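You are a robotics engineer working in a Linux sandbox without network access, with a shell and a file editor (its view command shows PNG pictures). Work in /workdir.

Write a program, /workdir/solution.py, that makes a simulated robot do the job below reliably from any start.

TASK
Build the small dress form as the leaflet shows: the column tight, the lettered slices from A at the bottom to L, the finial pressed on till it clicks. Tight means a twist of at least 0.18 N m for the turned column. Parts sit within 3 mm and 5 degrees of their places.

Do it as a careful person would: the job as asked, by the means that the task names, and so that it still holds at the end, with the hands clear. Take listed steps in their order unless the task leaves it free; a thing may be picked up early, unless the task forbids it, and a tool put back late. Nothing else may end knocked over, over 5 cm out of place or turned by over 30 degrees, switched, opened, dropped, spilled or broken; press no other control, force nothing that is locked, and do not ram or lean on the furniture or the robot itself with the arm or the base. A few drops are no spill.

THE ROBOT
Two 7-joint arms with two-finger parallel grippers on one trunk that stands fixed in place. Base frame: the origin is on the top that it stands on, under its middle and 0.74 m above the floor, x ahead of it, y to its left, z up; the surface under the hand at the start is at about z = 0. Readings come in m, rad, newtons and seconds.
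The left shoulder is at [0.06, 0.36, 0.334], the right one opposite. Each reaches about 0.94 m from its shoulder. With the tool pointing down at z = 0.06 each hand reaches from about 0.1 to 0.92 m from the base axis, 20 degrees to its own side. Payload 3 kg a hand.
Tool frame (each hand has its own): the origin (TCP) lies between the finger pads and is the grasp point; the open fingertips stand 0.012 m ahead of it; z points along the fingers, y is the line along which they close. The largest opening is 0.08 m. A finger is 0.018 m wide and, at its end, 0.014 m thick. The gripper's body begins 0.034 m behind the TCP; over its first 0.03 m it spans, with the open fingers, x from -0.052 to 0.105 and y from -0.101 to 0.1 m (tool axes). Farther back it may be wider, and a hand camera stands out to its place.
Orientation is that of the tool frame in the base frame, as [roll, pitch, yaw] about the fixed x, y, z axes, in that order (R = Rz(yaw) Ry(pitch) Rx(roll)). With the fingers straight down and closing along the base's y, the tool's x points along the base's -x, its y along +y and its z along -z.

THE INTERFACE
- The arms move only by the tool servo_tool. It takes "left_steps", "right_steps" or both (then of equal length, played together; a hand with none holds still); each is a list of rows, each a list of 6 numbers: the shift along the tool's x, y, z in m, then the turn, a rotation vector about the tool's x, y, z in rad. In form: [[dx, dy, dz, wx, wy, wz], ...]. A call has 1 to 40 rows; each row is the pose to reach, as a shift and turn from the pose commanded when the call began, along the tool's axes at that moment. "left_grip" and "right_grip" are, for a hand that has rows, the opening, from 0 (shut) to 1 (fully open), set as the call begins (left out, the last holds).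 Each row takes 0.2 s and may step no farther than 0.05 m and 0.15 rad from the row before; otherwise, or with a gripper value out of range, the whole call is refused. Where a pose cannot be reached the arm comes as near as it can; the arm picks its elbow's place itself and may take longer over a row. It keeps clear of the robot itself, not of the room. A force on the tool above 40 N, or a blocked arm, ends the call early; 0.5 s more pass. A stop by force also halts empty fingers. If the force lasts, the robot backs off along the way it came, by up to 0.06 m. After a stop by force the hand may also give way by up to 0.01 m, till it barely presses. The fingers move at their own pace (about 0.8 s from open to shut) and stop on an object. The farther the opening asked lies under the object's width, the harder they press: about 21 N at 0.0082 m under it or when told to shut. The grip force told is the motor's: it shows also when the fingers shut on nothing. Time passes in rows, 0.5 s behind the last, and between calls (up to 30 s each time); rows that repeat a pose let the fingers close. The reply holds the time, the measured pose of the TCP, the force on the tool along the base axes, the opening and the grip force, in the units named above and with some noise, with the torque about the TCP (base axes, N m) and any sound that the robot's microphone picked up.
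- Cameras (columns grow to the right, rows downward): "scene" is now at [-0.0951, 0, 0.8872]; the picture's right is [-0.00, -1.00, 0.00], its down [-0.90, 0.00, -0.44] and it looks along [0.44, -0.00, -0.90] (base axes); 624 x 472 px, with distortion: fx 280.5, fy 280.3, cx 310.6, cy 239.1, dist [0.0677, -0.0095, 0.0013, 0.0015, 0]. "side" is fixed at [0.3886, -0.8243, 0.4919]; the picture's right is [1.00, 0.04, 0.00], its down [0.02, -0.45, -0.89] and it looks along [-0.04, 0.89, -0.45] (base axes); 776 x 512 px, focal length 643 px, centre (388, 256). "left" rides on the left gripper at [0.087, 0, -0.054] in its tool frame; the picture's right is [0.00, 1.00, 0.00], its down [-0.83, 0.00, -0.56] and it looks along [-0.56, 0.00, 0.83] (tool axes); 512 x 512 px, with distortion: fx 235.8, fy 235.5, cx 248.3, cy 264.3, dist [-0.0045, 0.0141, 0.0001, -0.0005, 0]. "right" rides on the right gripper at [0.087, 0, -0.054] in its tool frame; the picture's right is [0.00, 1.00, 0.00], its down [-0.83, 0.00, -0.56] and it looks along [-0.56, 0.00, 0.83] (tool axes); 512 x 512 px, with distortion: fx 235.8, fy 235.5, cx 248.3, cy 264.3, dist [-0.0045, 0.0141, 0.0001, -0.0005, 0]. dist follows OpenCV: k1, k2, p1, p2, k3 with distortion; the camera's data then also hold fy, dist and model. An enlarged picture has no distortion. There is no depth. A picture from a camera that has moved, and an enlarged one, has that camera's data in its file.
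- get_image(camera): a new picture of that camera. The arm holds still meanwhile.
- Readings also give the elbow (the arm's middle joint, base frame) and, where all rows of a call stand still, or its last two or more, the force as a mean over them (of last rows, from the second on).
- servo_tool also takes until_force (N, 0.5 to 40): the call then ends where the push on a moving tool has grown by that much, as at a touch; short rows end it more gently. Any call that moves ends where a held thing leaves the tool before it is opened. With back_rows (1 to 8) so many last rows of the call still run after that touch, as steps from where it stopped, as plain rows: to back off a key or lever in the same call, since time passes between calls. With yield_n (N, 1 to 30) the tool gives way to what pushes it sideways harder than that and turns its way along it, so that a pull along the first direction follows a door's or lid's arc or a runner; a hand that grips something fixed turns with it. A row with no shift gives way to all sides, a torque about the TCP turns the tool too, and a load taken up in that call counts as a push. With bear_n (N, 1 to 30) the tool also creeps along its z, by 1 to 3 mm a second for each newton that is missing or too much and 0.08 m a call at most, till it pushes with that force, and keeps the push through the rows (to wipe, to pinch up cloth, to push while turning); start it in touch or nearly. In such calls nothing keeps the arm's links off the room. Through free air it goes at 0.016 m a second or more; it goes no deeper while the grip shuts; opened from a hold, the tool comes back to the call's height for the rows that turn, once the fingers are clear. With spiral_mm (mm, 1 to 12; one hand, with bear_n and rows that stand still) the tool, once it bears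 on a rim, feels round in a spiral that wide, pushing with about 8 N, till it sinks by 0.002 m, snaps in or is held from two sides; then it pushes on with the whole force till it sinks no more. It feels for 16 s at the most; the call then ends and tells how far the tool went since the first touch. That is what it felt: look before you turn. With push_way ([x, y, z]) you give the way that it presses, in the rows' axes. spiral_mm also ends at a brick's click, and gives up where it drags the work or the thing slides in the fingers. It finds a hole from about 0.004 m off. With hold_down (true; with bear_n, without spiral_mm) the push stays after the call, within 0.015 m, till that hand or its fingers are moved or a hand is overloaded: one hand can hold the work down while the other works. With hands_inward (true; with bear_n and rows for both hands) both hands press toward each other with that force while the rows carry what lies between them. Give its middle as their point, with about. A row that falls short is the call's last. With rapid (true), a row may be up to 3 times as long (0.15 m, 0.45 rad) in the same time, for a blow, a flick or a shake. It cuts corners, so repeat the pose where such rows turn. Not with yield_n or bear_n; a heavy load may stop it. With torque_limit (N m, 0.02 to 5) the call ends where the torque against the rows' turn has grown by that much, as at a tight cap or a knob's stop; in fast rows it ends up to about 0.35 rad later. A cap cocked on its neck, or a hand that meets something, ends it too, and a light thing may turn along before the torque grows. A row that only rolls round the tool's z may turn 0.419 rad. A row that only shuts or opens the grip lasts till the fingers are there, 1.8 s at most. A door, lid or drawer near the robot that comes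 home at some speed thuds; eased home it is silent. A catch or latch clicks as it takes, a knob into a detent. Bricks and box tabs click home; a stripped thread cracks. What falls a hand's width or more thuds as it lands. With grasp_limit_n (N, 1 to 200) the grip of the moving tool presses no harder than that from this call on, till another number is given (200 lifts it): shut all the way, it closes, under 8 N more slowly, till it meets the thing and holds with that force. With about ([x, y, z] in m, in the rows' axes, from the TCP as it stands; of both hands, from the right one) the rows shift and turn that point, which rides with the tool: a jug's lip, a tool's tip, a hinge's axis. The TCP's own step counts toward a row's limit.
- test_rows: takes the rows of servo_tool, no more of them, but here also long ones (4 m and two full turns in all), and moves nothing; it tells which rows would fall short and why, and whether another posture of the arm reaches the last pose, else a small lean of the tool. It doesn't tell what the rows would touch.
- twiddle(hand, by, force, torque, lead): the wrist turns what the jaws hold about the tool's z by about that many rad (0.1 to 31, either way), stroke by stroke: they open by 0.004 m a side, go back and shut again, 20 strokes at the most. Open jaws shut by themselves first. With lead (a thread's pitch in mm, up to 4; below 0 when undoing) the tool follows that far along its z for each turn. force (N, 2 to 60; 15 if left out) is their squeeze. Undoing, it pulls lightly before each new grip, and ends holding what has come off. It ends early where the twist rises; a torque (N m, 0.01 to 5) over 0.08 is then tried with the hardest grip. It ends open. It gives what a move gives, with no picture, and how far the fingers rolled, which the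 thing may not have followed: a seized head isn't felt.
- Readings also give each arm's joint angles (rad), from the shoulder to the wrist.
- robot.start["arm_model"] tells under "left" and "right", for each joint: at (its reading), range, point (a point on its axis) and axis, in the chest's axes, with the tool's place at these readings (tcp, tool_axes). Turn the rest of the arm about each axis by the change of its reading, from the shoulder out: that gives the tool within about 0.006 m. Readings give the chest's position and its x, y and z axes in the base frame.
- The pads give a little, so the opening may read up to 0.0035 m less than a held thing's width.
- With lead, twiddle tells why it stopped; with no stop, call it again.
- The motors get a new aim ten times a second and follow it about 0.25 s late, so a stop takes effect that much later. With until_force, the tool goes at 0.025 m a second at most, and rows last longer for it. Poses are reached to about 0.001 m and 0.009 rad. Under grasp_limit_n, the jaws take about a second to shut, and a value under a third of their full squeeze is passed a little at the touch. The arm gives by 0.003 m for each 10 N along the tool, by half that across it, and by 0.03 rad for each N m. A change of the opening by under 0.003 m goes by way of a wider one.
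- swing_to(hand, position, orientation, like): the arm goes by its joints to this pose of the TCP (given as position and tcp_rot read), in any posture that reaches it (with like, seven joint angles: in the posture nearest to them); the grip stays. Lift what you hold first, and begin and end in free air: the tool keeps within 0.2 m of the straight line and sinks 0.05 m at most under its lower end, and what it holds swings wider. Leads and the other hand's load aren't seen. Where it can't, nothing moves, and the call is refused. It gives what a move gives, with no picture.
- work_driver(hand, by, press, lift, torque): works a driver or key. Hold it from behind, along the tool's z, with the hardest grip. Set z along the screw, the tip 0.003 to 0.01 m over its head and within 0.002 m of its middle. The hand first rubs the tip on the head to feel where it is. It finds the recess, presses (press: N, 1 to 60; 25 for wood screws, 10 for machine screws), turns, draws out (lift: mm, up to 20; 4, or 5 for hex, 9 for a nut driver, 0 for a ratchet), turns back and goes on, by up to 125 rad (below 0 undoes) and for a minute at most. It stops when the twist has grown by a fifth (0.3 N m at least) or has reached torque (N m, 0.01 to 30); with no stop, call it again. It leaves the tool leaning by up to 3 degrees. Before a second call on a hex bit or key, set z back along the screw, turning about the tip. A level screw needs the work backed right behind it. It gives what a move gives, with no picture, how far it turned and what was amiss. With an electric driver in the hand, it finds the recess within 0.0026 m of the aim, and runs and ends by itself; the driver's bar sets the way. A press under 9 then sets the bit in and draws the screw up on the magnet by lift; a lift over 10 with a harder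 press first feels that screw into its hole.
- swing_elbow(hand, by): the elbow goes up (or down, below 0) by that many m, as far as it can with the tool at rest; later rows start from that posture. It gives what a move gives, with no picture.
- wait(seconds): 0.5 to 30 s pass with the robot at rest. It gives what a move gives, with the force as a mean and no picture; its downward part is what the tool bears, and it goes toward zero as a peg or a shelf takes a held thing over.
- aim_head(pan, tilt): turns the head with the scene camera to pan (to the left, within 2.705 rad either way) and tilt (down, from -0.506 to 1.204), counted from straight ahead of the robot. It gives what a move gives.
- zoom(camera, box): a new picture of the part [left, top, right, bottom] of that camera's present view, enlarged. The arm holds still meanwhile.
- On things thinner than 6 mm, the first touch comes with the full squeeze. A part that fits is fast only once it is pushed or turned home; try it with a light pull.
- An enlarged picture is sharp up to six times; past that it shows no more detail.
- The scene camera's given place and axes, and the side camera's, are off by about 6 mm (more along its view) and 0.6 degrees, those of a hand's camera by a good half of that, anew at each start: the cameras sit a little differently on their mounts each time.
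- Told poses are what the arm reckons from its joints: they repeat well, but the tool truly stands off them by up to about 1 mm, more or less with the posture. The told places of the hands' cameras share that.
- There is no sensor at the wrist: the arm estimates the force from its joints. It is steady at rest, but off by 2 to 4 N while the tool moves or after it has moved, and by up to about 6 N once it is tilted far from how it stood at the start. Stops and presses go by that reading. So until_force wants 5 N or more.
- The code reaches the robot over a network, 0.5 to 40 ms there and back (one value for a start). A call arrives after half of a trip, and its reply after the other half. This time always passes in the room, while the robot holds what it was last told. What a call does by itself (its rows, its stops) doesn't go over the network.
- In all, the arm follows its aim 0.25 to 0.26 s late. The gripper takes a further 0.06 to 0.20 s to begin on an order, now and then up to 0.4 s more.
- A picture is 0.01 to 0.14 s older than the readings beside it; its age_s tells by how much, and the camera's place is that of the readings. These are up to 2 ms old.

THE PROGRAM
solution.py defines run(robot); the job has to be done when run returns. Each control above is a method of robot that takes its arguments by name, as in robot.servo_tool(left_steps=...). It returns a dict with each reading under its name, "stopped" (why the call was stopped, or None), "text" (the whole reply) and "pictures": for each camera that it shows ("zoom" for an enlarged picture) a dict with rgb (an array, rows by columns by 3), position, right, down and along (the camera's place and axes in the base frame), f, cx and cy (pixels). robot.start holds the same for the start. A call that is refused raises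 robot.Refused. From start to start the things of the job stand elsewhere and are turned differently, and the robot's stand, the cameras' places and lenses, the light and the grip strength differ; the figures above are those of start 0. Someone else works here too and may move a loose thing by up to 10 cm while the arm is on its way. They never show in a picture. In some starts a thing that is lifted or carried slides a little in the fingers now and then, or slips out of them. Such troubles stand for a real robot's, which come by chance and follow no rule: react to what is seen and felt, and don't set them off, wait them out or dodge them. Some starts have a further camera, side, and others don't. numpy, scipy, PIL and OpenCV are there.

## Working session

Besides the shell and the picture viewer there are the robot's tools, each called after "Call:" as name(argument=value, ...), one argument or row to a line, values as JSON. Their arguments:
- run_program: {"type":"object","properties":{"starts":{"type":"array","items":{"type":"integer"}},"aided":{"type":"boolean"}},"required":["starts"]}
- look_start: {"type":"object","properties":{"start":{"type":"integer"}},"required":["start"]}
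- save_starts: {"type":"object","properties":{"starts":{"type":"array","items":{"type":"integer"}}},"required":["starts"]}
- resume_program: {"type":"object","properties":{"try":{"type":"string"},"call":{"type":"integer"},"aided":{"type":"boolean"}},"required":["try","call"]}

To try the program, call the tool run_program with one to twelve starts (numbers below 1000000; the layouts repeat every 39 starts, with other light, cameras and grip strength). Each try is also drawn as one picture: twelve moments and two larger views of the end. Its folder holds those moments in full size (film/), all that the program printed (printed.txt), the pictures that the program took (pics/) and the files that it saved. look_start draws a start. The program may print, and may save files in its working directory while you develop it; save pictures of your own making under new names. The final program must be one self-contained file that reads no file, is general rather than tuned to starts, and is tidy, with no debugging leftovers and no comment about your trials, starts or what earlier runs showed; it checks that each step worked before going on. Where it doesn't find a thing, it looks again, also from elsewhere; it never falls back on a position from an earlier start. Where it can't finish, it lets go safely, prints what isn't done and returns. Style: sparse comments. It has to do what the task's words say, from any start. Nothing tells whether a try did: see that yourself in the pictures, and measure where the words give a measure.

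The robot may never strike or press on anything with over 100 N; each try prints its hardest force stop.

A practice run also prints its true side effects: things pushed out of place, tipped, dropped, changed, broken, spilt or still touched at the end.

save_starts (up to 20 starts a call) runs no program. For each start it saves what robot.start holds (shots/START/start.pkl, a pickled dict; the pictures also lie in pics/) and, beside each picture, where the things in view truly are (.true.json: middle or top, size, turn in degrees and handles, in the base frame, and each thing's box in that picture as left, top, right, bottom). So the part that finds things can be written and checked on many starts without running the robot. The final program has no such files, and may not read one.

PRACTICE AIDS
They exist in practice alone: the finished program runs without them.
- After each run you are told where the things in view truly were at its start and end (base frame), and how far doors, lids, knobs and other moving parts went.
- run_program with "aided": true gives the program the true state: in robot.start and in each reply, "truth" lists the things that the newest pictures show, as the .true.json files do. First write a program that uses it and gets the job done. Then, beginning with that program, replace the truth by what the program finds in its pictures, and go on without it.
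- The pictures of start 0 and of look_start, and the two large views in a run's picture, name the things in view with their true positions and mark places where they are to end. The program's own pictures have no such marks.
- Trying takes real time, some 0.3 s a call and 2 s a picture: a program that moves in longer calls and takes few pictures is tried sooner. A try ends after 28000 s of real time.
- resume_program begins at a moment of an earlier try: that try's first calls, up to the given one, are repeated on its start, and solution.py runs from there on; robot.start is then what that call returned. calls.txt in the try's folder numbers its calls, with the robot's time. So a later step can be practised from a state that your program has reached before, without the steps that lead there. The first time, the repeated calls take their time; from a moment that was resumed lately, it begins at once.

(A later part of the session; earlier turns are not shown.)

```bash
cd /workdir && cat src/k_build.py src/f_room.py
```

```text
# ---------------------------------------------------------------- building

PITCH = 1.25 * MM
TIGHT = 0.3
# How far above its seat a part may stand before it is screwed or pressed home.
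PROUD = {"column": 0.008, "finial": 0.007}


class Builder(Tracker):
    """Moves the parts."""

    def __init__(self, robot):
        super().__init__(robot)
        self.unfastened, self.looked_around = set(), []

    def approach(self, arm, name, grip):
        """Takes the hand just over a part; gives the pose for the grip."""
        goal = self.loose[name] @ grip.tool
        hover = shift(z=frame_of(name, self.loose[name], 0.034)[:, 2].max() - goal[2, 3])
        arm.set_opening(grip.opening or 0.05)
        self.travel(arm, hover @ goal)
        goal = self.locate(arm, name) @ grip.tool
        arm.go(shift(z=-0.016) @ hover @ goal)
        return goal

    def pick(self, arm, name, grip):
        goal = self.approach(arm, name, grip)
        try:
            arm.line(goal, 0.005, until_force=8)
            if arm.now[2, 3] > goal[2, 3] + 0.003:
                raise Trouble(f"something is in the way of the fingers at {name}")
            goal = self.locate(arm, name) @ grip.tool
            arm.settle(goal, (0, 0, 0), MM)
            arm.set_opening(0)
            if not -0.005 < arm.gap - grip.width < 0.003:
                raise Trouble(f"the fingers did not close on {name}")
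        except Trouble:
            arm.set_opening(grip.opening)
            raise
        part = inv(arm.now) @ self.loose.pop(name)
        part[1, 3] = 0.0 if SHAPES[name].round else inv(grip.tool)[1, 3]
        arm.hold = Hold(name, part, arm.gap)
        arm.lift(0.03, 0.012)

    def release(self, arm):
        """Opens the fingers and lifts them clear."""
        hold, arm.hold = arm.hold, None
        clear = frame_of(hold.name, arm.now @ hold.part, 0.028)[:, 2].max()
        arm.set_opening(min(hold.width + 0.016, OPEN))
        arm.lift(max(clear - arm.now[2, 3], 0.02))

    def lower(self, arm, target, force=8, step=0.0025):
        """Lowers the held part till it bears; gives how far above the target it then is."""
        goal = target @ inv(arm.hold.part)
        arm.lift(goal[2, 3] - arm.now[2, 3] - 0.003, step, until_force=force)
        return (arm.now @ arm.hold.part)[2, 3] - target[2, 3]

    def set_down(self, arm, target):
        name = arm.hold.name
        self.travel(arm, shift(z=0.045) @ target @ inv(arm.hold.part))
        with contextlib.suppress(Unseen):
            self.gauge_hold(arm)
        arm.go(shift(z=0.04) @ target @ inv(arm.hold.part))
        if self.lower(arm, target, 7, 0.004) > 0.005:
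            self.ground = self.ground.with_parts({name: target @ shift(z=MM - SHAPES[name].seat)})
            raise Trouble(f"something is in the way under {name}")
        self.release(arm)
        if lies_flat(target):
            self.loose[name] = target
        else:
            self.lose(name, target[:3, 3])

    def slide_along(self, arm, name, touch, target):
        """Presses a fingertip on a part and draws it over the table."""
        goal = self.approach(arm, name, touch)
        move = (target - self.loose[name])[:2, 3]
        arm.set_opening(touch.opening)
        arm.line(shift(z=-0.004) @ goal, 0.002, until_force=6)
        self.lose(name, target[:3, 3])
        arm.lift(-0.002)
        arm.line(pose(arm.now[:3, 3] + np.r_[move, 0], arm.aim[:3, :3]), 0.005, until_force=15)
        arm.lift(0.03)

    def put_away(self, arm):
        """Sets the held part down at a free place."""
        name, part, _ = arm.hold
        places = self.resting_places(name, arm.now[:3, 3] * (1, 1, 0))
        for turn in (np.eye(4), inv(level(arm.now @ part)) @ arm.now @ part) if places else ():
            targets = [SHAPES[name].resting(T[:3, 3], spin(yaw_of(T)) @ turn) for T, _ in places]
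            poses = np.array(targets) @ inv(part)
            costs = self.efforts(arm, shift(z=0.004) @ poses, arm.gap + 0.016, self.relief()) + [cost for _, cost in places]
            if np.isfinite(costs.min()):
                self.failed.append((arm, poses[costs.argmin()]))
                self.set_down(arm, targets[costs.argmin()])
                return self.failed.pop()
        raise NoWay(f"{name} cannot be put down")

    def lookout(self, arm, goal, name):
        """A pose near goal from which the camera sees the top of the named part past the load."""
        shape = SHAPES[name]
        points = apply(self.built[name], shape.points[shape.points[:, 2] >= shape.rim])
        steps = grid((0, -0.03, -0.055, -0.08, -0.105), (0, -0.04, 0.04), (0.045, 0.075, 0.11))
        poses = [pose(apply(spin(yaw_of(goal)), step)) @ goal for step in steps]
        costs = 0.4 * self.efforts(arm, poses, arm.gap, self.relief()) + 2 * norm(steps * (1, 2, 1))
        for k, T in enumerate(poses):
            framed = arm.camera.plain.shows(arm.camera.plain.pixels(apply(inv(T @ arm.mount), points)), 25)
            hidden = arm.hides(apply(arm.now @ inv(T), points), apply(arm.now, CAMERA_PLACE))
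            costs[k] += 2 * np.mean(hidden | ~framed)
        return poses[costs.argmin()]

    def fit_on(self, arm, target):
        """Lowers the held part onto the pins of the tower; gives its seat, as this hand measures it, and the gap left."""
        name = arm.hold.name
        pin = PINS.get(name, under(name))
        for nudges in ([(0, 0)], [(0, 0)], [(0, 0), (1, 0), (-1, 0), (0, 1), (0, -1)]):
            self.travel(arm, self.lookout(arm, target @ inv(arm.hold.part), pin))
            rise = self.gauge_tower(arm, pin)
            self.gauge_hold(arm)
            seat = self.tower(name)[name]
            depth = self.built[pin][2, 3] + SHAPES[pin].height - seat[2, 3]
            plumb = np.clip((self.built["foot"] - seat)[:2, 3] / 2, -0.4 * MM, 0.4 * MM)
            target = shift(z=rise) @ (seat if name in SLICES else pose(seat[:3, 3], target[:3, :3]))
            above = shift(*plumb, depth + 0.003) @ target @ inv(arm.hold.part)
            arm.go(shift(z=0.012) @ above, above)
            for nudge in 1.8 * MM * np.array(nudges):
                arm.settle(shift(*nudge) @ above, arm.hold.part[:3, 3], 0.5 * MM)
                left = self.lower(arm, target)
                log("   LEFT", name, round(left * 1000, 1), "of", round(depth * 1000, 1), "rise", round(rise * 1000, 1), six(inv(target) @ arm.now @ arm.hold.part))  # DEV
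                if left < PROUD.get(name, 0.002):
                    return target, left
                arm.lift(depth + 0.004 - left, 0.008)
            arm.lift(0.01)
        raise Trouble(f"{name} does not go onto {pin}")

    def mount(self, arm, target):
        name = arm.hold.name
        self.sounds.clear()
        target, left = self.fit_on(arm, target)
        self.release(arm)
        T, agreement = self.measure(arm, name, [target @ shift(z=left)], ON_TOWER)
        if agreement < LIKELY or T[2, 3] - target[2, 3] > PROUD.get(name, 0.0025):
            raise Lost(name, target[:3, 3])
        self.built[name] = pose(self.tower(name)[name][:3, 3], target[:3, :3])
        self.unfastened |= {name} & set(PROUD)

    def longest_stroke(self):
        """The arm that can roll farthest on the column, the yaw at which it begins, and how far it gets."""
        place = apply(self.built["column"], upright_grips("column")[0].tool[:3, 3])
        strokes = []
        for arm in self.ready_arms:
            yaws = arm.bearing(place) + arm.side * arm.middle_roll + np.linspace(2.2, -2.2, 23)
            costs = self.efforts(arm, [tool_pose(place, yaw) for yaw in yaws], 0.04, self.relief(built={}))
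            for run, in ndimage.find_objects(ndimage.label(np.isfinite(costs))[0]):
                merit = np.ptp(yaws[run]) - costs[run].mean() - norm(arm.now[:3, 3] - place)
                strokes.append((merit, arm, yaws[run][0], np.ptp(yaws[run])))
        if not any(stroke[3] > 0.7 for stroke in strokes):
            raise NoWay("no hand can turn the column")
        return max((stroke for stroke in strokes if stroke[3] > 0.7), key=lambda stroke: stroke[0])[1:]

    def screw(self):
        """Runs the column down in long strokes, till it is seated and the twist stops two strokes in a row."""
        arm, yaw, stroke = self.longest_stroke()
        grip, proud, stops = upright_grips("column")[0], 0.004, 0

        def first_pose():
            return tool_pose(self.built["column"][:3, 3] + grip.tool[:3, 3] + (0, 0, proud), yaw)

        arm.set_opening(grip.opening)
        self.travel(arm, shift(z=0.04) @ first_pose())
        self.make_way(arm, arm.posture + np.outer((-0.6, 0, 0.6), (-1, 0, 1, 0, -0.5, 0, 0)))
        for _ in range(5 + int(50 / stroke)):
            proud = self.gauge_tower(arm, "column", proud)
            arm.go(first_pose())
            arm.settle(first_pose(), (0, 0, 0), 0.8 * MM)
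            try:
                arm.set_opening(0)
                # Bearing down keeps the foot from turning along.
                arm.lift(-0.004)
                sink = np.clip(proud, 0, PITCH * stroke / (2 * np.pi))
                rolled = arm.roll(stroke, 0.08 if stops else 0.15 if proud < 1.6 * MM else 0.4, sink, torque_limit=TIGHT)
            finally:
                arm.set_opening(grip.opening)
            log("   stroke", round(rolled, 2), "of", round(stroke, 1), "proud", round(proud * 1000, 1), truth_of("foot"))  # DEV
            stops = stops + 1 if rolled < stroke - 0.1 and proud < 2 * MM else 0
            if stops >= 2:
                self.unfastened.remove("column")
                return arm.lift(0.045)
            arm.roll(-rolled, 0.4)
        raise Trouble("the column does not come tight")

    def press(self):
        """Presses the finial home with a fingertip."""
        top = apply(self.built["finial"], (0, 0, SHAPES["finial"].height + TIP))
        poses = [tool_pose(top, yaw) for yaw in AROUND]
        costs = [self.efforts(arm, poses, 0.0, self.relief(built={})) + [0.2 * sum(apart(arm.now, T)) for T in poses]
                 for arm in self.ready_arms]
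        which, k = np.unravel_index(np.argmin(costs), np.shape(costs))
        arm = self.ready_arms[which]
        self.travel(arm, shift(z=0.03) @ poses[k])
        proud = self.gauge_tower(arm, "finial", 0.003)
        top = apply(self.built["finial"], (0, 0, SHAPES["finial"].height + TIP))
        above = tool_pose(top + (0, 0, proud + 0.004), AROUND[k]) @ shift(y=0.005)
        arm.set_opening(0)
        arm.go(above)
        for force in (15, 25, 35):
            arm.lift(top[2] - arm.now[2, 3] - 0.012, 0.001, until_force=force)
            log("   press", force, round((arm.now[2, 3] - top[2]) * 1000, 1), self.sounds)  # DEV
            arm.go(above)
            if clicked := self.sounds & {"click", "snap"}:
                break
        arm.lift(0.02, opening=0.04)
        proud = self.gauge_tower(arm, "finial")
        log("   pressed", round(proud * 1000, 1))  # DEV
        if not clicked:
            raise Trouble("the finial does not click")
        self.unfastened.remove("finial")

    def carry_out(self, plan):
        _, name, arm, grip, target, use = plan
        log("PLAN", name, plan.arm.name, round(plan.cost, 1), "grip", round(plan.grip.cost, 1), "lean", round(tilt_of(self.loose[name] @ plan.grip.tool @ DOWN), 2), "use", plan.use, show(plan.target))  # DEV
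        self.failed.append((arm, self.loose[name] @ grip.tool))
        if use == SLIDE:
            self.slide_along(arm, name, grip, target)
        else:
            self.pick(arm, name, grip)
            (self.mount if use == MOUNT else self.set_down)(arm, target)
            self.failed.pop()

    def back_off(self):
        """Lifts the hands over everything that may have moved."""
        top = max(T[2, 3] + SHAPES[name].height for name, T in self.built.items())
        for arm in self.arms:
            with contextlib.suppress(Trouble):
                self.rise(arm, max(top, 0.07) + 0.08)

    def step(self, name):
        """Sets right what went wrong before, then moves or fastens one part."""
        if self.tower_in_doubt:
            return self.find_tower()
        for arm in self.arms:
            if arm.hold:
                self.put_away(arm)
        for lost in set(self.missing) - (self.checked - {name}):
            self.checked.add(lost)
            return self.find(lost)
        for later in set(self.loose) - self.checked - {name}:
            self.checked.add(later)
            if self.hemmed_in(later) and (plan := self.detour(later)).arm:
                return self.carry_out(plan)
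        if name in self.built:
            return self.screw() if name == "column" else self.press()
        plan, place = self.plan(name), self.loose[name][:3, 3]
        if plan.arm is None and all(norm(place - seen) > 0.03 for seen in self.looked_around):
            self.look_around(place)
            return self.looked_around.append(place)
        return self.carry_out(plan if plan.arm else self.make_room(name))

    def todo(self):
        return [name for name in ORDER if name not in self.built or name in self.unfastened]

    def assemble(self):
        steps, troubles = Counter(), Counter()
        while self.todo():
            name = self.todo()[0]
            steps[name] += 1
            if steps[name] > 40:
                raise Trouble(f"{name} gets no nearer to its place")
            checkpoint(self, name)  # DEV
            try:
                self.step(name)
            except Trouble as trouble:
                log("TROUBLE", type(trouble).__name__, trouble); print("T:", trouble)  # DEV
                if isinstance(trouble, Lost):
                    self.lose(*trouble.args)
                troubles[name] += 1
                if troubles[name] > 10:
                    raise
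                self.back_off()

    def stand_clear(self):
        for arm in self.arms:
            with contextlib.suppress(Trouble):
                if arm.hold:
                    self.put_away(arm)
            with contextlib.suppress(Trouble):
                if arm.hold:
                    arm.lift(-arm.now[2, 3], 0.004, until_force=7)
                    self.release(arm)
            with contextlib.suppress(Trouble):
                self.travel(arm, arm.parks[0])


def run(robot):
    spy(robot)  # DEV
    builder = Builder(robot)
    try:
        builder.survey()
        builder.assemble()
    except Trouble as trouble:
        print(f"Stopped: {trouble}.")
    finally:
        builder.stand_clear()
        print("Not done: " + ", ".join(builder.todo()) if builder.todo() else "The dress form is built.")
    print("real", round(_tm.time() - _T0), "cpu", round(_tm.process_time()))  # DEV
# ---------------------------------------------------------------- room to move

Stop = namedtuple("Stop", "pose posture cost")
ROOMY = 0.05
LIFTS = (0, 0.02, 0.04, 0.07, 0.1, 0.14, 0.18, 0.22, 0.26, 0.3, 0.35)
BENDS = ((), (0.5,), (0.9,), (0.1,), (0.33, 0.67), (0.1, 0.5, 0.9))


class Relief:
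    """The height of whatever stands on each cell of the table."""
    CELL, CORNER, SIZE = 4 * MM, np.array([-0.3, -1.1]), (330, 600)
    LEAFLET_SLOPE, LEAFLET_TOP, CLUTTER, WALL = 1.75, 0.275, 0.12, 2.0
    BOWL = np.array([(np.sin(a) * np.cos(b), np.sin(a) * np.sin(b), -np.cos(a))
                     for a in (0.6, 1.1, 1.55) for b in np.arange(10) * np.pi / 5 + a])

    def __init__(self, heights):
        self.heights = heights.astype(np.float32)

    @classmethod
    def cells(cls):
        return cls.CORNER + grid(*map(np.arange, cls.SIZE)).reshape(*cls.SIZE, 2) * cls.CELL

    @classmethod
    def robot_itself(cls, limbs):
        xy = cls.cells()
        x, y = np.moveaxis(xy, -1, 0)
        layers = [0.08 * (np.hypot(x, y) < 0.053), 0.112 * ((abs(x + 0.03) < 0.1) & (abs(y) < 0.029)),
                  cls.WALL * ((abs(x + 0.05) < 0.07) & (abs(y) < 0.025))]
        for limb in limbs:
            layers.append(0.14 * (norm(xy - limb.shoulder[:2]) < 0.082))
            layers.append(0.14 * ((x < limb.shoulder[0]) & (abs(y - limb.shoulder[1]) < 0.1)))
        return np.max(layers, 0)

    @classmethod
    def flanks(cls, arms):
        return np.any([arm.side * cls.cells()[..., 1] > arm.flank for arm in arms], 0)

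    @classmethod
    def unknown(cls, arms):
        return cls(np.maximum(cls.robot_itself(arms), np.where(cls.flanks(arms), cls.WALL, cls.LEAFLET_TOP)))

    @classmethod
    def from_views(cls, sights, arms):
        """All but the parts: other things as high as the views allow, the leaflets as slopes, the walls.

        Each sight is a view with the parts in it that are to count as bare table."""
        xy = cls.cells()
        views, masks = [view for view, _ in sights], [bare_table(*sight) for sight in sights]

        def clear(z):
            points, seen = np.dstack([xy, np.full(cls.SIZE, z)]), np.zeros(cls.SIZE, bool)
            for view, mask in zip(views, masks):
                uv, near = view.project(points), norm(points - view.eye) < 0.2 + 1.4 * view.eye[2]
                seen |= near & view.shows(uv) & (sample(mask, uv) > 0)
            return seen

        _, labels, boxes, _ = cv2.connectedComponentsWithStats(cv2.morphologyEx(clear(0).astype(np.uint8), cv2.MORPH_OPEN, disc(1)))
        free = labels == 1 + boxes[1:, 4].argmax()
        x, y = np.moveaxis(xy, -1, 0)
        last = ndimage.grey_opening(ndimage.grey_closing(np.max(x * free, 0), 50), 25)
        last = np.where(last > 0.3, last, np.percentile(last[last > 0.3], 20))
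        wall = np.maximum(ndimage.maximum_filter(last, 100), last.max() - 0.03) - 0.005
        robot = cls(cls.robot_itself(arms))
        taken = ~free & (x > 0.06) & (x < last - 0.012) & (robot.widened(0.02).heights == 0)
        taken = cv2.morphologyEx(taken.astype(np.uint8), cv2.MORPH_OPEN, np.ones((2, 2)))
        table = y[0, free.sum(0) * cls.CELL > 0.08]
        beyond = cls.flanks(arms) & ((y < table.min() + 0.03) | (y > table.max() - 0.03))
        heights = np.where((x > wall) | beyond, cls.WALL, np.clip((x - last) * cls.LEAFLET_SLOPE, 0, cls.LEAFLET_TOP))
        standing = taken > 0
        for z in np.r_[np.arange(0.01, 0.08, 0.005), np.arange(0.08, cls.CLUTTER + MM, 0.01)]:
            heights = np.maximum(heights, z * standing)
            standing = (cv2.dilate(standing.astype(np.uint8), disc(1)) & cv2.dilate(taken, disc(2)) > 0) & ~clear(z)
        return cls(np.maximum(heights, robot.heights))

    def with_parts(self, parts, margin=0.0):
        heights = self.heights.copy()
        for name, T in parts.items():
            for band in SHAPES[name].bands:
                points = apply(T, band)
                cells = np.clip(((points[:, :2] - self.CORNER) / self.CELL).round().astype(np.int32), 9, np.array(self.SIZE) - 10)
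                low, high = cells.min(0) - 9, cells.max(0) + 10
                stamp = np.zeros(high - low, np.uint8)
                cv2.fillPoly(stamp, [cv2.convexHull((cells - low)[:, ::-1].astype(np.int32))], 1)
                window = heights[low[0]:high[0], low[1]:high[1]]
                np.maximum(window, cv2.dilate(stamp, disc(round(margin / self.CELL))) * points[:, 2].max(), out=window)
        return Relief(heights)

    def widened(self, margin):
        return Relief(cv2.dilate(self.heights, disc(round(margin / self.CELL))))

    def at(self, points):
        i, j = (np.clip(((points[..., k] - self.CORNER[k]) / self.CELL + 0.5).astype(int), 0, self.SIZE[k] - 1) for k in (0, 1))
        return self.heights[i, j]

    def headroom(self, limb, postures, opening, load=None):
        """How far the hand, its load and the wrist could sink in each posture."""
        hand = hand_points(round(opening, 3))
        points = hand if load is None else np.concatenate([hand, load])
        poses = limb.links(postures)[:, 6]
        wrist = limb.spheres(postures)[:, limb.WRIST, None] + limb.RADII[limb.WRIST, None, None] * self.BOWL
        points = np.hstack([points @ poses[:, :3, :3].transpose(0, 2, 1) + poses[:, None, :3, 3], wrist.reshape(len(poses), -1, 3)])
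        floor = self.at(points)
        # The robot keeps its hands well away from the bases of its arms.
        x, y, _ = np.moveaxis(points[:, :len(hand)], -1, 0)
        least = np.where(hand[:, 0] > 0.05, 0.097, 0.102)
        floor[np.nonzero(np.hypot(x - limb.shoulder[0], abs(y) - abs(limb.shoulder[1])) < least)] = 0.16
        return np.min(points[..., 2] - floor, 1)


def sweep(first, last):
    return np.linspace(first, last, 3 + int(abs(last - first).max() / 0.04))


class Router:
    """Finds ways for one arm, with its load, over the relief and past the other arm."""

    def __init__(self, arm, other, relief):
        self.arm, self.other, self.relief = arm, other, relief
        self.tight, self.roomy = (Relief(np.maximum(np.minimum(relief.widened(margin).heights, 0.32), relief.widened(wall).heights))
                                  for margin, wall in ((0.012, 0), (0.02, 0.004)))
        self.load = None if arm.hold is None else apply(arm.hold.part, SHAPES[arm.hold.name].points)

    def room(self, postures):
        return np.minimum(self.arm.room(np.atleast_2d(postures), self.other, self.other.posture[None]), ROOMY)

    def free(self, postures):
        return self.roomy.headroom(self.arm, postures, self.arm.gap, self.load) > 0.012

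    def stops_over(self, T, like):
        """Places in free air that a straight line joins to the pose."""
        arm, stops = self.arm, {}
        outward = T[:2, 3] - arm.shoulder[:2]
        easier = unit(outward) * np.sign(0.5 - norm(outward))
        for slant in ((0, 0), 0.4 * easier, easier, (0.7 * np.sign(0.35 - T[0, 3]), 0)):
            poses = np.array([pose(lift * np.r_[slant, 1]) @ T for lift in LIFTS])
            postures, strain = arm.postures(poses, like)
            clear = (self.relief.headroom(arm, postures, arm.gap, self.load) >= 0) | (norm(slant) == 0)
            open_way = np.logical_and.accumulate(np.r_[True, ((strain < 1.25) & clear)[1:]])
            least = np.minimum.accumulate(self.room(postures))
            costs = LIFTS + 0.01 * norm(slant) + 20 * (least[0] - least) + 0.2 * abs(postures[:, 2])
            for k in np.flatnonzero(open_way & self.free(postures)):
                if k not in stops or costs[k] < stops[k].cost:
                    stops[k] = Stop(poses[k], postures[k], costs[k])
        return list(stops.values())

    def swing_cost(self, first, last):
        postures = sweep(first, last)
        places = self.arm.links(postures)[:, 6, :3, 3]
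        direct = norm(np.cross(places - places[0], unit(places[-1] - places[0]))).max() < 0.16
        even = places[:, 2].min() > places[[0, -1], 2].min() - 0.04
        if not (direct and even and self.free(postures).all()):
            return np.inf
        rooms = self.room(postures)
        return 20 * (rooms[[0, -1]].min() - rooms.min())

    def via(self, start, end, share):
        arm = self.arm
        T = arm.links((start.posture + share * (end.posture - start.posture))[None])[0, 6]
        T[:3, 3] = np.r_[arm.shoulder[:2] + 0.36 * unit(T[:2, 3] - arm.shoulder[:2]), max(start.pose[2, 3], end.pose[2, 3])]
        postures, strain = arm.postures([T])
        return [Stop(T, postures[0], 0)] if strain[0] < 1 else []

    def route(self, goal):
        """The lowest clear way to goal: straight up or back, a few swings, straight in."""
        starts, ends = self.stops_over(self.arm.now, self.arm.posture), self.stops_over(goal, None)
        ways = [(1.1 * start.cost + end.cost + 0.15 * len(bends), start, end, bends)
                for start, end, bends in itertools.product(starts, ends, BENDS)]
        lowest, best = np.inf, None
        for cost, start, end, bends in sorted(ways, key=lambda way: way[0]):
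            if cost >= lowest:
                break
            stops = [start, *(stop for share in bends for stop in self.via(start, end, share)), end]
            for first, last in zip(stops, stops[1:]):
                cost += self.swing_cost(first.posture, last.posture) if cost < lowest else 0
            if cost < lowest:
                lowest, best = cost, stops
        if best is None:
            raise NoWay(f"the {self.arm.name} hand has no clear way")
        return best

    def swing(self, stop):
        """Goes on to a stop, if the way is clear from the posture that the arm has truly taken."""
        arm, postures = self.arm, sweep(self.arm.posture, stop.posture)
        if self.tight.headroom(arm, postures, arm.gap, self.load).min() < 0.005:
            log("   replan", arm.posture.round(2))  # DEV
            return False
        try:
            arm.swing(stop.pose, stop.posture)
        except NoWay:
            log("   refused", show(stop.pose), stop.posture.round(2), self.room(np.linspace(arm.posture, stop.posture, 6)).round(3))  # DEV
            if self.room(stop.posture)[0] < ROOMY or abs(arm.posture - postures[0]).max() > 0.05:
                raise
            # Out of a tight place, rows may get through where a swing does not.
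            arm.go(*arm.links(np.linspace(arm.posture, stop.posture, 12)[1:-1])[:, 6], stop.pose)
        return True
```

```bash
cd /workdir && cat exp/land.py exp/why2.py exp/dev.py
```

```text
import sys; sys.path.insert(0,'/workdir/exp')
from mock import *
from scipy.optimize import linprog
def cone(b,P):
    r=norm(P[:,:2]-b.built['foot'][:2,3]); return np.where(r<0.0578,np.interp(r,[0.016,0.0568,0.0578],[0.0216,0.0086,0.007]),0)
def case(seed):
    rng=np.random.default_rng(seed); k=[0,2,5,8,9,11,12,13,17,18,19,6][seed%12]
    b=copy.copy(L(k)); b.loose=dict(b.loose); b.failed=[]
    name=rng.choice(['collar','column','hip','A','D','G','K','L','neck','ring','finial'])
    if name!='collar': b.built=b.tower(under(name))
    b.loose={n:T for n,T in b.loose.items() if n not in b.built and norm((T-b.built['foot'])[:2,3])>0.17}
    sh=SHAPES[name]; f=b.built['foot'][:3,3]
    while True:
        r=rng.uniform(0.03,0.13); a=rng.uniform(0,7); p=f*(1,1,0)+r*spin(a)[:3,0]
        over=(not sh.flat and rng.random()<0.7) or (not sh.round and rng.random()<0.25)
        T=sh.resting(p,spin(rng.uniform(0,7))@pose(turn=((0,np.pi/2,0) if sh.round else (2.9,0,0)) if over else (0,0,0)))
        P=apply(T,sh.points)
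        if b.ground.at(P).max()>0 or norm(P[:,:2]-f[:2]).min()<0.017: continue
        A=np.c_[np.ones(len(P)),P[:,:2]-p[:2]]; need=cone(b,P)-P[:,2]
        if over:
            if need.max()>0.0005: continue
        elif need.max()>0.0005:
            x=linprog([1,0,0],-A,-need,bounds=(None,None)).x
            T=pose(p+(0,0,x[0]))@pose(turn=(np.arctan(x[2]),-np.arctan(x[1]),0))@pose(-p)@T
            T=shift(z=rng.uniform(-.003,.001))@T
        break
    b.note(name,T); plan=b.plan(name)
    return (plan.arm is not None),name,over,f"{seed} L{k} {name}{' over'*over} r{r:.3f} a{wrap(a):.1f} tilt {tilt_of(T):.2f} z{T[2,3]:.3f}"
L=functools.lru_cache(None)(lambda k: layout(k)[0])
if __name__=='__main__':
    with Pool(2) as p: res=p.map(case,range(int(sys.argv[1]),int(sys.argv[2])),6)
    print(sum(r[0] for r in res),'of',len(res))
    for r in sorted(res,key=lambda r:(r[2],r[1])):
        if not r[0]: print(r[3])
import sys; sys.path.insert(0,'/workdir/exp')
from mock import *
np.set_printoptions(legacy='1.25')
def why(b,n):
    p=b.loose[n][:3,3]; print(p)
    print({m:(T[:2,3]-p[:2]).round(3) for m,T in b.loose.items() if norm(T[:3,3]-p)<0.2})
    if SHAPES[n].round and lies_flat(b.loose[n]): b.loose[n]=pose(p)@spin(b.arms[int(p[1]<0)].bearing(p))
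    T=b.loose[n]; rel=b.relief([n]).widened(.004); out=[]
    for arm in b.arms:
        gs=grips(n,T); P=np.array([T@g.tool for g in gs]); q,s=arm.postures(P); q2,s2=arm.postures(shift(z=.045)@P); o=b.other(arm)
        r=arm.room(q,o,o.upright(o.parks)); r2=arm.room(q2,o,o.upright(o.parks))
        for k,g in enumerate(gs):
            hand=hand_points(round(g.opening,3)); pts=apply(P[k],hand); fl=rel.at(pts)
            least=np.where(hand[:,0]>0.05,0.097,0.102); rr=np.hypot(pts[:,0]-arm.shoulder[0],abs(pts[:,1])-0.36)
            pen=np.where(pts[:,2]<0.16,least-rr,-1); i=pen.argmax(); j=(pts[:,2]-fl).argmin()
            bad=max(pen[i],0)*3+max(0,-(pts[:,2]-fl)[j])*0.2+max(0,min(max(s[k],s2[k]),3)-1)*.05+max(0,-min(r[k],r2[k]))
            out.append((bad,f"{arm.name} w{g.width*1000:.0f} z{P[k,2,3]:.3f} lean {np.arcsin(P[k,2,0]):.2f} yaw {yaw_of(P[k]@DOWN):.2f} s {s[k]:.2f} {s2[k]:.2f} room {r[k]:.3f} keepout {pen[i]:.3f} at {hand[i].round(3)} op {g.opening:.3f} all {rel.headroom(arm,q[k:k+1],g.opening)[0]:.3f} floor {(pts[:,2]-fl)[j]:.3f} at {hand[j].round(3)} {pts[j].round(3)}"))
    for x in sorted(out)[:8]: print(x[1])
if __name__=='__main__': why(layout(int(sys.argv[1]))[0],sys.argv[2])
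import pickle as _pk, time as _tm  # DEV
_T0 = _tm.time()  # DEV
_LOG = open("log.txt", "w")  # DEV
def log(*a): print(f"[{_tm.time() - _T0:5.0f}]", *a, file=_LOG, flush=True)  # DEV
def dump(name, x): _pk.dump(x, open(name + ".pkl", "wb"))  # DEV
np.set_printoptions(suppress=True, linewidth=200)  # DEV
def log_reply(arm, control, reply):  # DEV
    extra = [l for l in reply['text'].splitlines() if not l.startswith(('left_','right_','time','chest','head','left joints','right joints','stops so far','truth'))]  # DEV
    log(f"  {reply['time']:.1f} {arm.name[0]} {control[:5]} {(np.array(arm.read('position'))*1000).round(1).tolist()} yaw {yaw_of(arm.now @ DOWN):.2f} gap {arm.gap*1000:.1f} F {arm.read('contact_force')} M {arm.read('joint angles')}", *extra)  # DEV
def show(T): return f"{(T[:3,3]*1000).round(1).tolist()} yaw {np.degrees(yaw_of(T)):.1f} up {T[:3,2].round(3).tolist()}"  # DEV
def six(T): return (np.r_[T[:3,3], rotvec(T)]*1000).round(1).tolist()  # DEV
_N = [0]  # DEV
def keep(view, name, T, note, hidden=None):  # DEV
    _N[0] += 1  # DEV
    im = np.ascontiguousarray(view.rgb[..., ::-1]).copy()  # DEV
    for u, v in outline(view, SHAPES[name], T, hidden)[1]: cv2.circle(im, (int(round(u*16)), int(round(v*16))), 12, (0,255,255), -1, cv2.LINE_AA, 4)  # DEV
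    cv2.putText(im, f"{_N[0]} {name} {note}", (4, 18), 0, 0.6, (255,255,255), 2)  # DEV
    cv2.imwrite(f"m{_N[0]:03d}_{name}.jpg", im)  # DEV
    return _N[0]  # DEV
_TRUTH = [[]]  # DEV
def spy(robot):  # DEV
    z = Camera.zoom  # DEV
    def zoom(self, box):  # DEV
        reply = self.robot.zoom(camera=self.name, box=[int(b) for b in box])  # DEV
        _TRUTH[0] = reply.get("truth", [])  # DEV
        return View(reply["pictures"]["zoom"], self.fix)  # DEV
    Camera.zoom = zoom  # DEV
def truth_of(name, T=None):  # DEV
    t = _TRUTH[0]  # DEV
    if not t: return ""  # DEV
    dump("truth", t)  # DEV
    t = t if isinstance(t, list) else t.get("things", t)  # DEV
    key = "slice" if name in SLICES else name  # DEV
    try: c = [x for x in t if key in x["name"].split()[-1] or key == x["name"].split()[0] == "hip"]  # DEV
    except Exception: return "?"  # DEV
    if T is not None: c = sorted(c, key=lambda x: norm(np.array(x["centre"]) - apply(T, (0, 0, SHAPES[name].height / 2))))[:1]  # DEV
    return "TRUE " + str([(x["centre"], x.get("yaw"), x.get("tilt"), x.get("foot_top_z")) for x in c])  # DEV
def checkpoint(b, name):  # DEV
    t = b.readings["time"]  # DEV
    log("STEP", name, "t", t)  # DEV
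    dump(f"ck_{t:.1f}", dict(loose=b.loose, built=b.built, missing=b.missing, checked=b.checked, unfastened=b.unfastened, tower_in_doubt=b.tower_in_doubt, heights=b.ground.heights.astype(np.float16), arms=[dict(fix=a.camera.fix, offsets=a.offsets, calibrated=a.calibrated, hold=a.hold and tuple(a.hold), aim=a.aim, shoulder=a.shoulder, ranges=a.ranges) for a in b.arms]))  # DEV
```

```bash
cd /workdir && cat src/e_arm.py
```

```text
# ---------------------------------------------------------------- the arms

DOWN = pose(turn=np.diag([-1.0, 1.0, -1.0]))
CAMERA_PLACE = np.array([0.0866, 0.0, -0.054])
OPEN = 0.08
TIP = 0.012
UPPER_ARM, FOREARM, KINK, WRIST_OFFSET, TOOL_LENGTH = 0.316, 0.384, 0.0825, 0.088, 0.207


def tool_pose(place, yaw, lean=0.0):
    """Fingers down with the camera behind them; a positive lean lifts the camera's side."""
    return pose(place) @ spin(yaw) @ pose(turn=(0, lean, 0)) @ DOWN


def hand_boxes(opening):
    """Lower and upper corners, in the tool frame, of the blocks that make up the hand."""
    boxes = [((-0.024, -0.102, -0.07), (0.024, 0.102, -0.034)), ((-0.032, -0.102, -0.13), (0.032, 0.102, -0.07)),
             ((-0.054, -0.018, -0.082), (-0.024, 0.018, -0.04)), ((0.032, -0.008, -0.1), (0.078, 0.008, -0.06)),
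             ((0.078, -0.015, -0.06), (0.1, 0.015, -0.045)), ((0.078, -0.015, -0.082), (0.112, 0.015, -0.056))]
    half = opening / 2
    for sign in (-1, 1):
        for width, inner, outer, back, front in ((0.009, 0, 0.0145, -0.01, TIP), (0.0105, 0.004, 0.027, -0.034, -0.01)):
            low, high = sorted((sign * (half + inner), sign * (half + outer)))
            boxes.append(((-width, low, back), (width, high, front)))
    return np.array(boxes)


@functools.lru_cache(None)
def hand_points(opening):
    spacings = [0.014] * 6 + [0.008] * 4
    return np.concatenate([grid(*(np.linspace(a, b, 2 + int((b - a) / gap)) for a, b in zip(low[:2], high[:2])), (low[2], high[2]))
                           for (low, high), gap in zip(hand_boxes(opening), spacings)])


class Camera:
    """Takes enlarged pictures; fix is how the camera truly sits against its told pose."""

    def __init__(self, robot, name):
        self.robot, self.name, self.fix = robot, name, np.eye(4)
        picture = robot.start["pictures"].get(name) or robot.get_image(camera=name)["pictures"][name]
        self.plain = View(picture, self.fix)
        self.bend = picture.get("dist", [0])[0]

    def zoom(self, box):
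        reply = self.robot.zoom(camera=self.name, box=[int(b) for b in box])
        return View(reply["pictures"]["zoom"], self.fix)

    def wide(self):
        return self.zoom([0, 0, *self.plain.size])

    def close(self, told, points):
        """A picture that frames these points."""
        local = apply(inv(told @ self.fix), points)
        flat = local[:, :2] / np.maximum(local[:, 2:], 0.01)
        uv = flat * (1 + self.bend * norm(flat)[:, None] ** 2) * self.plain.f + self.plain.centre
        size = np.round(self.plain.size * np.clip(max(np.ptp(uv, axis=0) / self.plain.size), 0.19, 1))
        corner = np.round(np.clip((uv.min(0) + uv.max(0) - size) / 2, 0, self.plain.size - size))
        return self.zoom([*corner, *(corner + size)])


def turns(axis, angles):
    vectors = np.multiply.outer(angles, np.eye(3)[axis])
    return Rotation.from_rotvec(vectors.reshape(-1, 3)).as_matrix().reshape(vectors.shape + (3,))


def least_step(slopes, error):
    step = (slopes @ np.linalg.solve(slopes.transpose(0, 2, 1) @ slopes + 2e-5 * np.eye(6), error[..., None]))[..., 0]
    return step / np.maximum(1, norm(step) / 0.35)[:, None]


class Limb:
    """The geometry of one arm. Postures are arrays of seven joint angles, one row for each."""
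    AXES = (2, 1, 2, 1, 2, 1, 2)
    LINKS = np.array([(0, 0, 0), (0, 0, UPPER_ARM), (KINK, 0, 0), (-KINK, 0, FOREARM), (0, 0, 0),
                      (-WRIST_OFFSET, 0, 0), (0, 0, TOOL_LENGTH)])
    # Spheres that cover the right arm: link, middle from the link's end, radius, in mm.
    SPHERES = np.array([(0, 0, 0, -140, 65), (0, 0, 0, 0, 65), (0, 0, 75, 0, 60), (0, 0, -75, 0, 60), (1, 0, 0, -186, 65),
                        (1, 0, 0, -86, 65), (2, 0, 50, 0, 60), (2, 0, -50, 0, 60), (3, 0, 0, -300, 60), (3, 0, 0, -210, 60),
                        (4, 0, 65, -100, 45), (4, 0, 0, 0, 55), (4, 0, 75, 0, 55), (6, 0, 0, -250, 52), (6, 0, 0, -200, 50),
                        (6, 0, 0, -140, 48), (6, 0, 0, -72, 42), (6, 0, 68, -72, 42), (6, 0, -68, -72, 42),
                        (6, 94, 0, -64, 25), (6, 0, 0, -15, 35)])
    RADII, WRIST = SPHERES[:, 4] * MM, slice(9, 16)

    def __init__(self, shoulder, ranges):
        self.shoulder, self.ranges = np.array(shoulder), np.array(ranges)
        self.side = np.sign(shoulder[1])
        self.signs = np.where(np.equal(self.AXES, 2), -self.side, 1)
        self.middle_roll, self.tightest = self.ranges[6].mean(), self.ranges[3, 1] - 0.03
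        self.parks = np.array([tool_pose(self.shoulder + apply(spin(self.side * bearing), (reach, 0, 0.07)), self.side * bearing)
                               for bearing, reach in ((0.45, 0.4), (0.95, 0.33), (1.4, 0.3), (0, 0.4), (-0.45, 0.43), (-0.9, 0.43))])

    def bearing(self, points):
        return np.arctan2(points[..., 1] - self.shoulder[1], points[..., 0] - self.shoulder[0])

    def links(self, postures):
        """The pose of each link's end; the last is the tool's."""
        frames = np.tile(np.eye(4), (len(postures), 7, 1, 1))
        axes, place = np.eye(3), self.shoulder
        for k, angles in enumerate(np.transpose(postures * self.signs)):
            axes = axes @ turns(self.AXES[k], angles)
            place = place + axes @ self.LINKS[k]
            frames[:, k, :3, :3], frames[:, k, :3, 3] = axes, place
        return frames

    def upright(self, poses):
        """Postures with the elbow straight up that come near the poses."""
        flange = poses[:, :3, 3] - TOOL_LENGTH * poses[:, :3, 2]
        bearing = self.bearing(flange)
        local = turns(2, -bearing) @ poses[:, :3, :3]
        pitch = np.arctan2(local[:, 0, 2], local[:, 2, 2]) % (2 * np.pi)
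        local = turns(1, -pitch) @ local
        roll = self.middle_roll + wrap(self.signs[6] * np.arctan2(local[:, 1, 0], local[:, 0, 0]) - self.middle_roll)
        out = norm(flange[:, :2] - self.shoulder[:2]) + WRIST_OFFSET * np.cos(pitch)
        up = flange[:, 2] - self.shoulder[2] - WRIST_OFFSET * np.sin(pitch)
        a, b, c = np.hypot(UPPER_ARM, KINK), np.hypot(FOREARM, KINK), np.clip(np.hypot(out, up), 0.2, 0.7)
        upper = np.arctan2(out, up) - np.arccos((a * a + c * c - b * b) / (2 * a * c)) - np.arctan(KINK / UPPER_ARM)
        fore = np.arctan2(out, up) + np.arccos((b * b + c * c - a * a) / (2 * b * c)) + np.arctan(KINK / FOREARM)
        # Near the base the elbow bends no farther, so the wrist goes to one side.
        swivel = 0.6 * (fore - upper > self.tightest) * np.sign(roll - self.middle_roll)
        return np.stack([self.signs[0] * bearing, upper, 0 * c, fore - upper, swivel, pitch - fore, roll - swivel], 1)

    def postures(self, poses, like=None):
        """Postures for the poses, and their strain: zero if easy, one or more if out of reach."""
        poses = np.asarray(poses)
        postures = self.upright(poses) if like is None else np.tile(like, (len(poses), 1))
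        for _ in range(20):
            postures[:, 3] = np.minimum(postures[:, 3], self.tightest)
            frames = self.links(postures)
            tool = frames[:, 6]
            error = np.c_[poses[:, :3, 3] - tool[:, :3, 3],
                          0.2 * Rotation.from_matrix(poses[:, :3, :3] @ tool[:, :3, :3].transpose(0, 2, 1)).as_rotvec()]
            if norm(error).max() < 0.3 * MM:
                break
            axes = np.stack([frames[:, k, :3, axis] * self.signs[k] for k, axis in enumerate(self.AXES)], 1)
            pivots = frames[..., :3, 3][:, [0, 0, 1, 2, 3, 4, 5]]
            slopes = np.dstack([np.cross(axes, tool[:, None, :3, 3] - pivots), 0.2 * axes])
            slopes[(postures[:, 3] >= self.tightest) & (least_step(slopes, error)[:, 3] > 0), 3] = 0
            postures = postures + least_step(slopes, error)
        spare = np.minimum(postures - self.ranges[:, 0], self.ranges[:, 1] - postures) / (0.6, 0.4, 2, 0.05, 2.6, 0.4, 0.5)
        strain = np.max([1.25 * (1 - spare.min(1)), (1.05 - postures[:, 3]) / 0.35, abs(postures[:, 4]) / 1.8], 0)
        return postures, np.where(norm(error) < MM, strain, np.inf)

    def skew(self, poses):
        """How far the forearm rolls for a lean to the side; with the wrist straight, any such lean flips it."""
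        across = turns(2, self.bearing(poses[:, :3, 3] - TOOL_LENGTH * poses[:, :3, 2]))[..., 1]
        return np.arctan2(abs(np.sum(poses[:, :3, 2] * across, 1)), np.maximum(self.upright(poses)[:, 5], 0) + 0.03)

    def spheres(self, postures):
        frames = self.links(postures)[:, self.SPHERES[:, 0]]
        middles = self.SPHERES[:, 1:4] * (1, -self.side, 1) * MM
        return np.einsum("nkij,kj->nki", frames[..., :3, :3], middles) + frames[..., :3, 3]

    def gaps(self, postures, other, other_postures):
        """For each pair of postures, the gaps between this arm's spheres and the other arm's."""
        distance = norm(self.spheres(postures)[:, None, :, None] - other.spheres(other_postures)[:, None])
        return distance - self.RADII[:, None] - self.RADII

    def room(self, postures, other, other_postures):
        """The room that each posture leaves to the robot itself, with the other arm in the best of its postures."""
        return np.minimum(self.gaps(postures, other, other_postures).min((2, 3)).max(1), self.room_to_self(postures))

    def room_to_self(self, postures):
        spheres = self.spheres(postures)
        return np.min(norm(spheres[:, 10:, None] - spheres[:, None, :4]) - self.RADII[10:, None] - self.RADII[:4], (1, 2))


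class Arm(Limb):
    """One arm with its gripper and camera."""

    def __init__(self, robot, name, readings, sounds):
        model = robot.start["arm_model"][name]
        super().__init__(np.add(readings["chest position"], model["point"][0]), model["range"])
        self.robot, self.name, self.readings, self.sounds = robot, name, readings, sounds
        self.camera = Camera(robot, name)
        self.mount = inv(self.now) @ self.camera.plain.told
        self.aim = self.now
        # Farther to the side than this, the arm goes only where the table has been seen.
        self.flank = max(abs(self.shoulder[1]) + 0.38, self.side * self.now[1, 3] + 0.2)
        self.offsets = []
        self.calibrated = False
        self.hold = None

    @property
    def now(self):
        return pose(self.read("position"), Rotation.from_euler("xyz", self.read("tcp_rot")).as_matrix())

    @property
    def posture(self):
        return np.array(self.read("joint angles"))

    @property
    def gap(self):
        return self.read("finger_gap")

    def read(self, reading):
        return self.readings[f"{self.name}_{reading}"]

    def call(self, control, **arguments):
        try:
            reply = getattr(self.robot, control)(**arguments)
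        except self.robot.Refused as refusal:
            self.aim = self.now
            raise NoWay(str(refusal)) from None
        self.readings.update(reply)
        self.sounds.update(re.findall(r"\w+", " ".join(re.findall(r"heard:(.*)", reply["text"]))))
        drift = apart(self.aim, self.now)[1]
        self.aim = between(self.aim, self.now, 0.3) if drift < 0.025 else self.now
        log_reply(self, control, reply)  # DEV
        if self.hold and self.gap < self.hold.width - 0.005:
            name, self.hold = self.hold.name, None
            raise Lost(name, self.now[:3, 3])
        return reply

    def rows(self, poses):
        base = inv(pose(self.now[:3, 3], self.aim[:3, :3]))
        return {f"{self.name}_steps": [np.r_[(base @ T)[:3, 3], rotvec(base @ T)].tolist() for T in poses]}

    def follow(self, poses, opening=None, **options):
        """Plays the poses as rows; gives the last reply."""
        if opening is not None:
            options[f"{self.name}_grip"] = float(np.clip(opening / OPEN, 0, 1))
        for first in range(0, len(poses), 40):
            rows = self.rows(poses[first:first + 40])
            self.aim = poses[first:first + 40][-1]
            reply = self.call("servo_tool", **rows, **options)
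            if reply["stopped"] or apart(self.now, poses[first:first + 40][-1])[0] > 0.004:
                break
        return reply

    def expect(self, reply, goal):
        distance, angle = apart(self.now, goal)
        if reply["stopped"]:
            raise Trouble(f"the {self.name} hand was stopped on its way")
        if distance > 0.006 or angle > 0.04:
            raise NoWay(f"the {self.name} hand fell short")

    def swing(self, goal, posture):
        self.aim = goal
        self.expect(self.call("swing_to", hand=self.name, position=goal[:3, 3].tolist(), like=posture.tolist(),
                              orientation=Rotation.from_matrix(goal[:3, :3]).as_euler("xyz").tolist()), goal)

    def raise_elbow(self):
        if abs(self.posture[2]) > 0.8:
            self.call("swing_elbow", hand=self.name, by=0.3)

    def go(self, *corners, **options):
        starts = (pose(self.now[:3, 3], self.aim[:3, :3]),) + corners
        self.expect(self.follow([T for a, b in zip(starts, corners) for T in straight(a, b)], **options), corners[-1])

    def line(self, goal, step=0.04, **options):
        return self.follow(straight(pose(self.now[:3, 3], self.aim[:3, :3]), goal, step), **options)

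    def lift(self, by, step=0.02, **options):
        return self.line(pose(self.now[:3, 3] + (0, 0, by), self.aim[:3, :3]), step, **options)

    def roll(self, by, step, sink=0.0, **options):
        """Turns the tool about its own axis; gives how far it got."""
        start, before = pose(self.now[:3, 3], self.aim[:3, :3]), self.posture[6]
        shares = np.linspace(0, 1, 2 + int(abs(by) / step))[1:]
        self.follow([start @ shift(z=sink * share) @ spin(by * share) for share in shares], **options)
        roughly = self.signs[6] * (self.posture[6] - before)
        return roughly + wrap(yaw_of(inv(start) @ self.now) - roughly)

    def set_opening(self, opening):
        return self.lift(0, opening=opening)

    def settle(self, goal, point, within):
        """Brings a point that rides with the tool to where it is with the tool at goal."""
        for _ in range(5):
            error = apply(goal, point) - apply(self.now, point)
            if norm(error * (1, 1, 0.5)) < within:
                break
            self.line(pose(self.now[:3, 3] + error, self.aim[:3, :3]))
        return norm((apply(goal, point) - apply(self.now, point))[:2])

    def look(self, points=None):
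        view = self.camera.wide() if points is None else self.camera.close(self.now @ self.mount, points)
        self.offsets.append(view.told[:3, 3] - apply(self.now, CAMERA_PLACE))
        view.told = pose(-np.mean(self.offsets, 0)) @ view.told
        view.T = view.told @ self.camera.fix
        return view

    def hides(self, points, eye, with_load=True):
        """Which of the points the hand, and what it holds, hide from eye."""
        back = inv(self.now)
        start = apply(back, eye)
        rays = apply(back, points) - start + 1e-9
        boxes = hand_boxes(self.gap)[[0, 6, 7, 8, 9]] + np.array([[-0.8], [0.8]]) * MM
        times = (boxes - start)[:, :, None] / rays
        hidden = np.any(times.min(1).max(-1) < np.minimum(times.max(1).min(-1), 1), 0)
        if with_load and self.hold:
            back = inv(self.now @ self.hold.part)
            hidden |= SHAPES[self.hold.name].hides(apply(back, points), apply(back, eye))
        return hidden


def straight(start, goal, step=0.04):
    distance, angle = apart(start, goal)
    count = int(max(1, np.ceil(distance / step), np.ceil(angle / 0.12)))
    return [between(start, goal, k / count) for k in range(1, count + 1)]
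```

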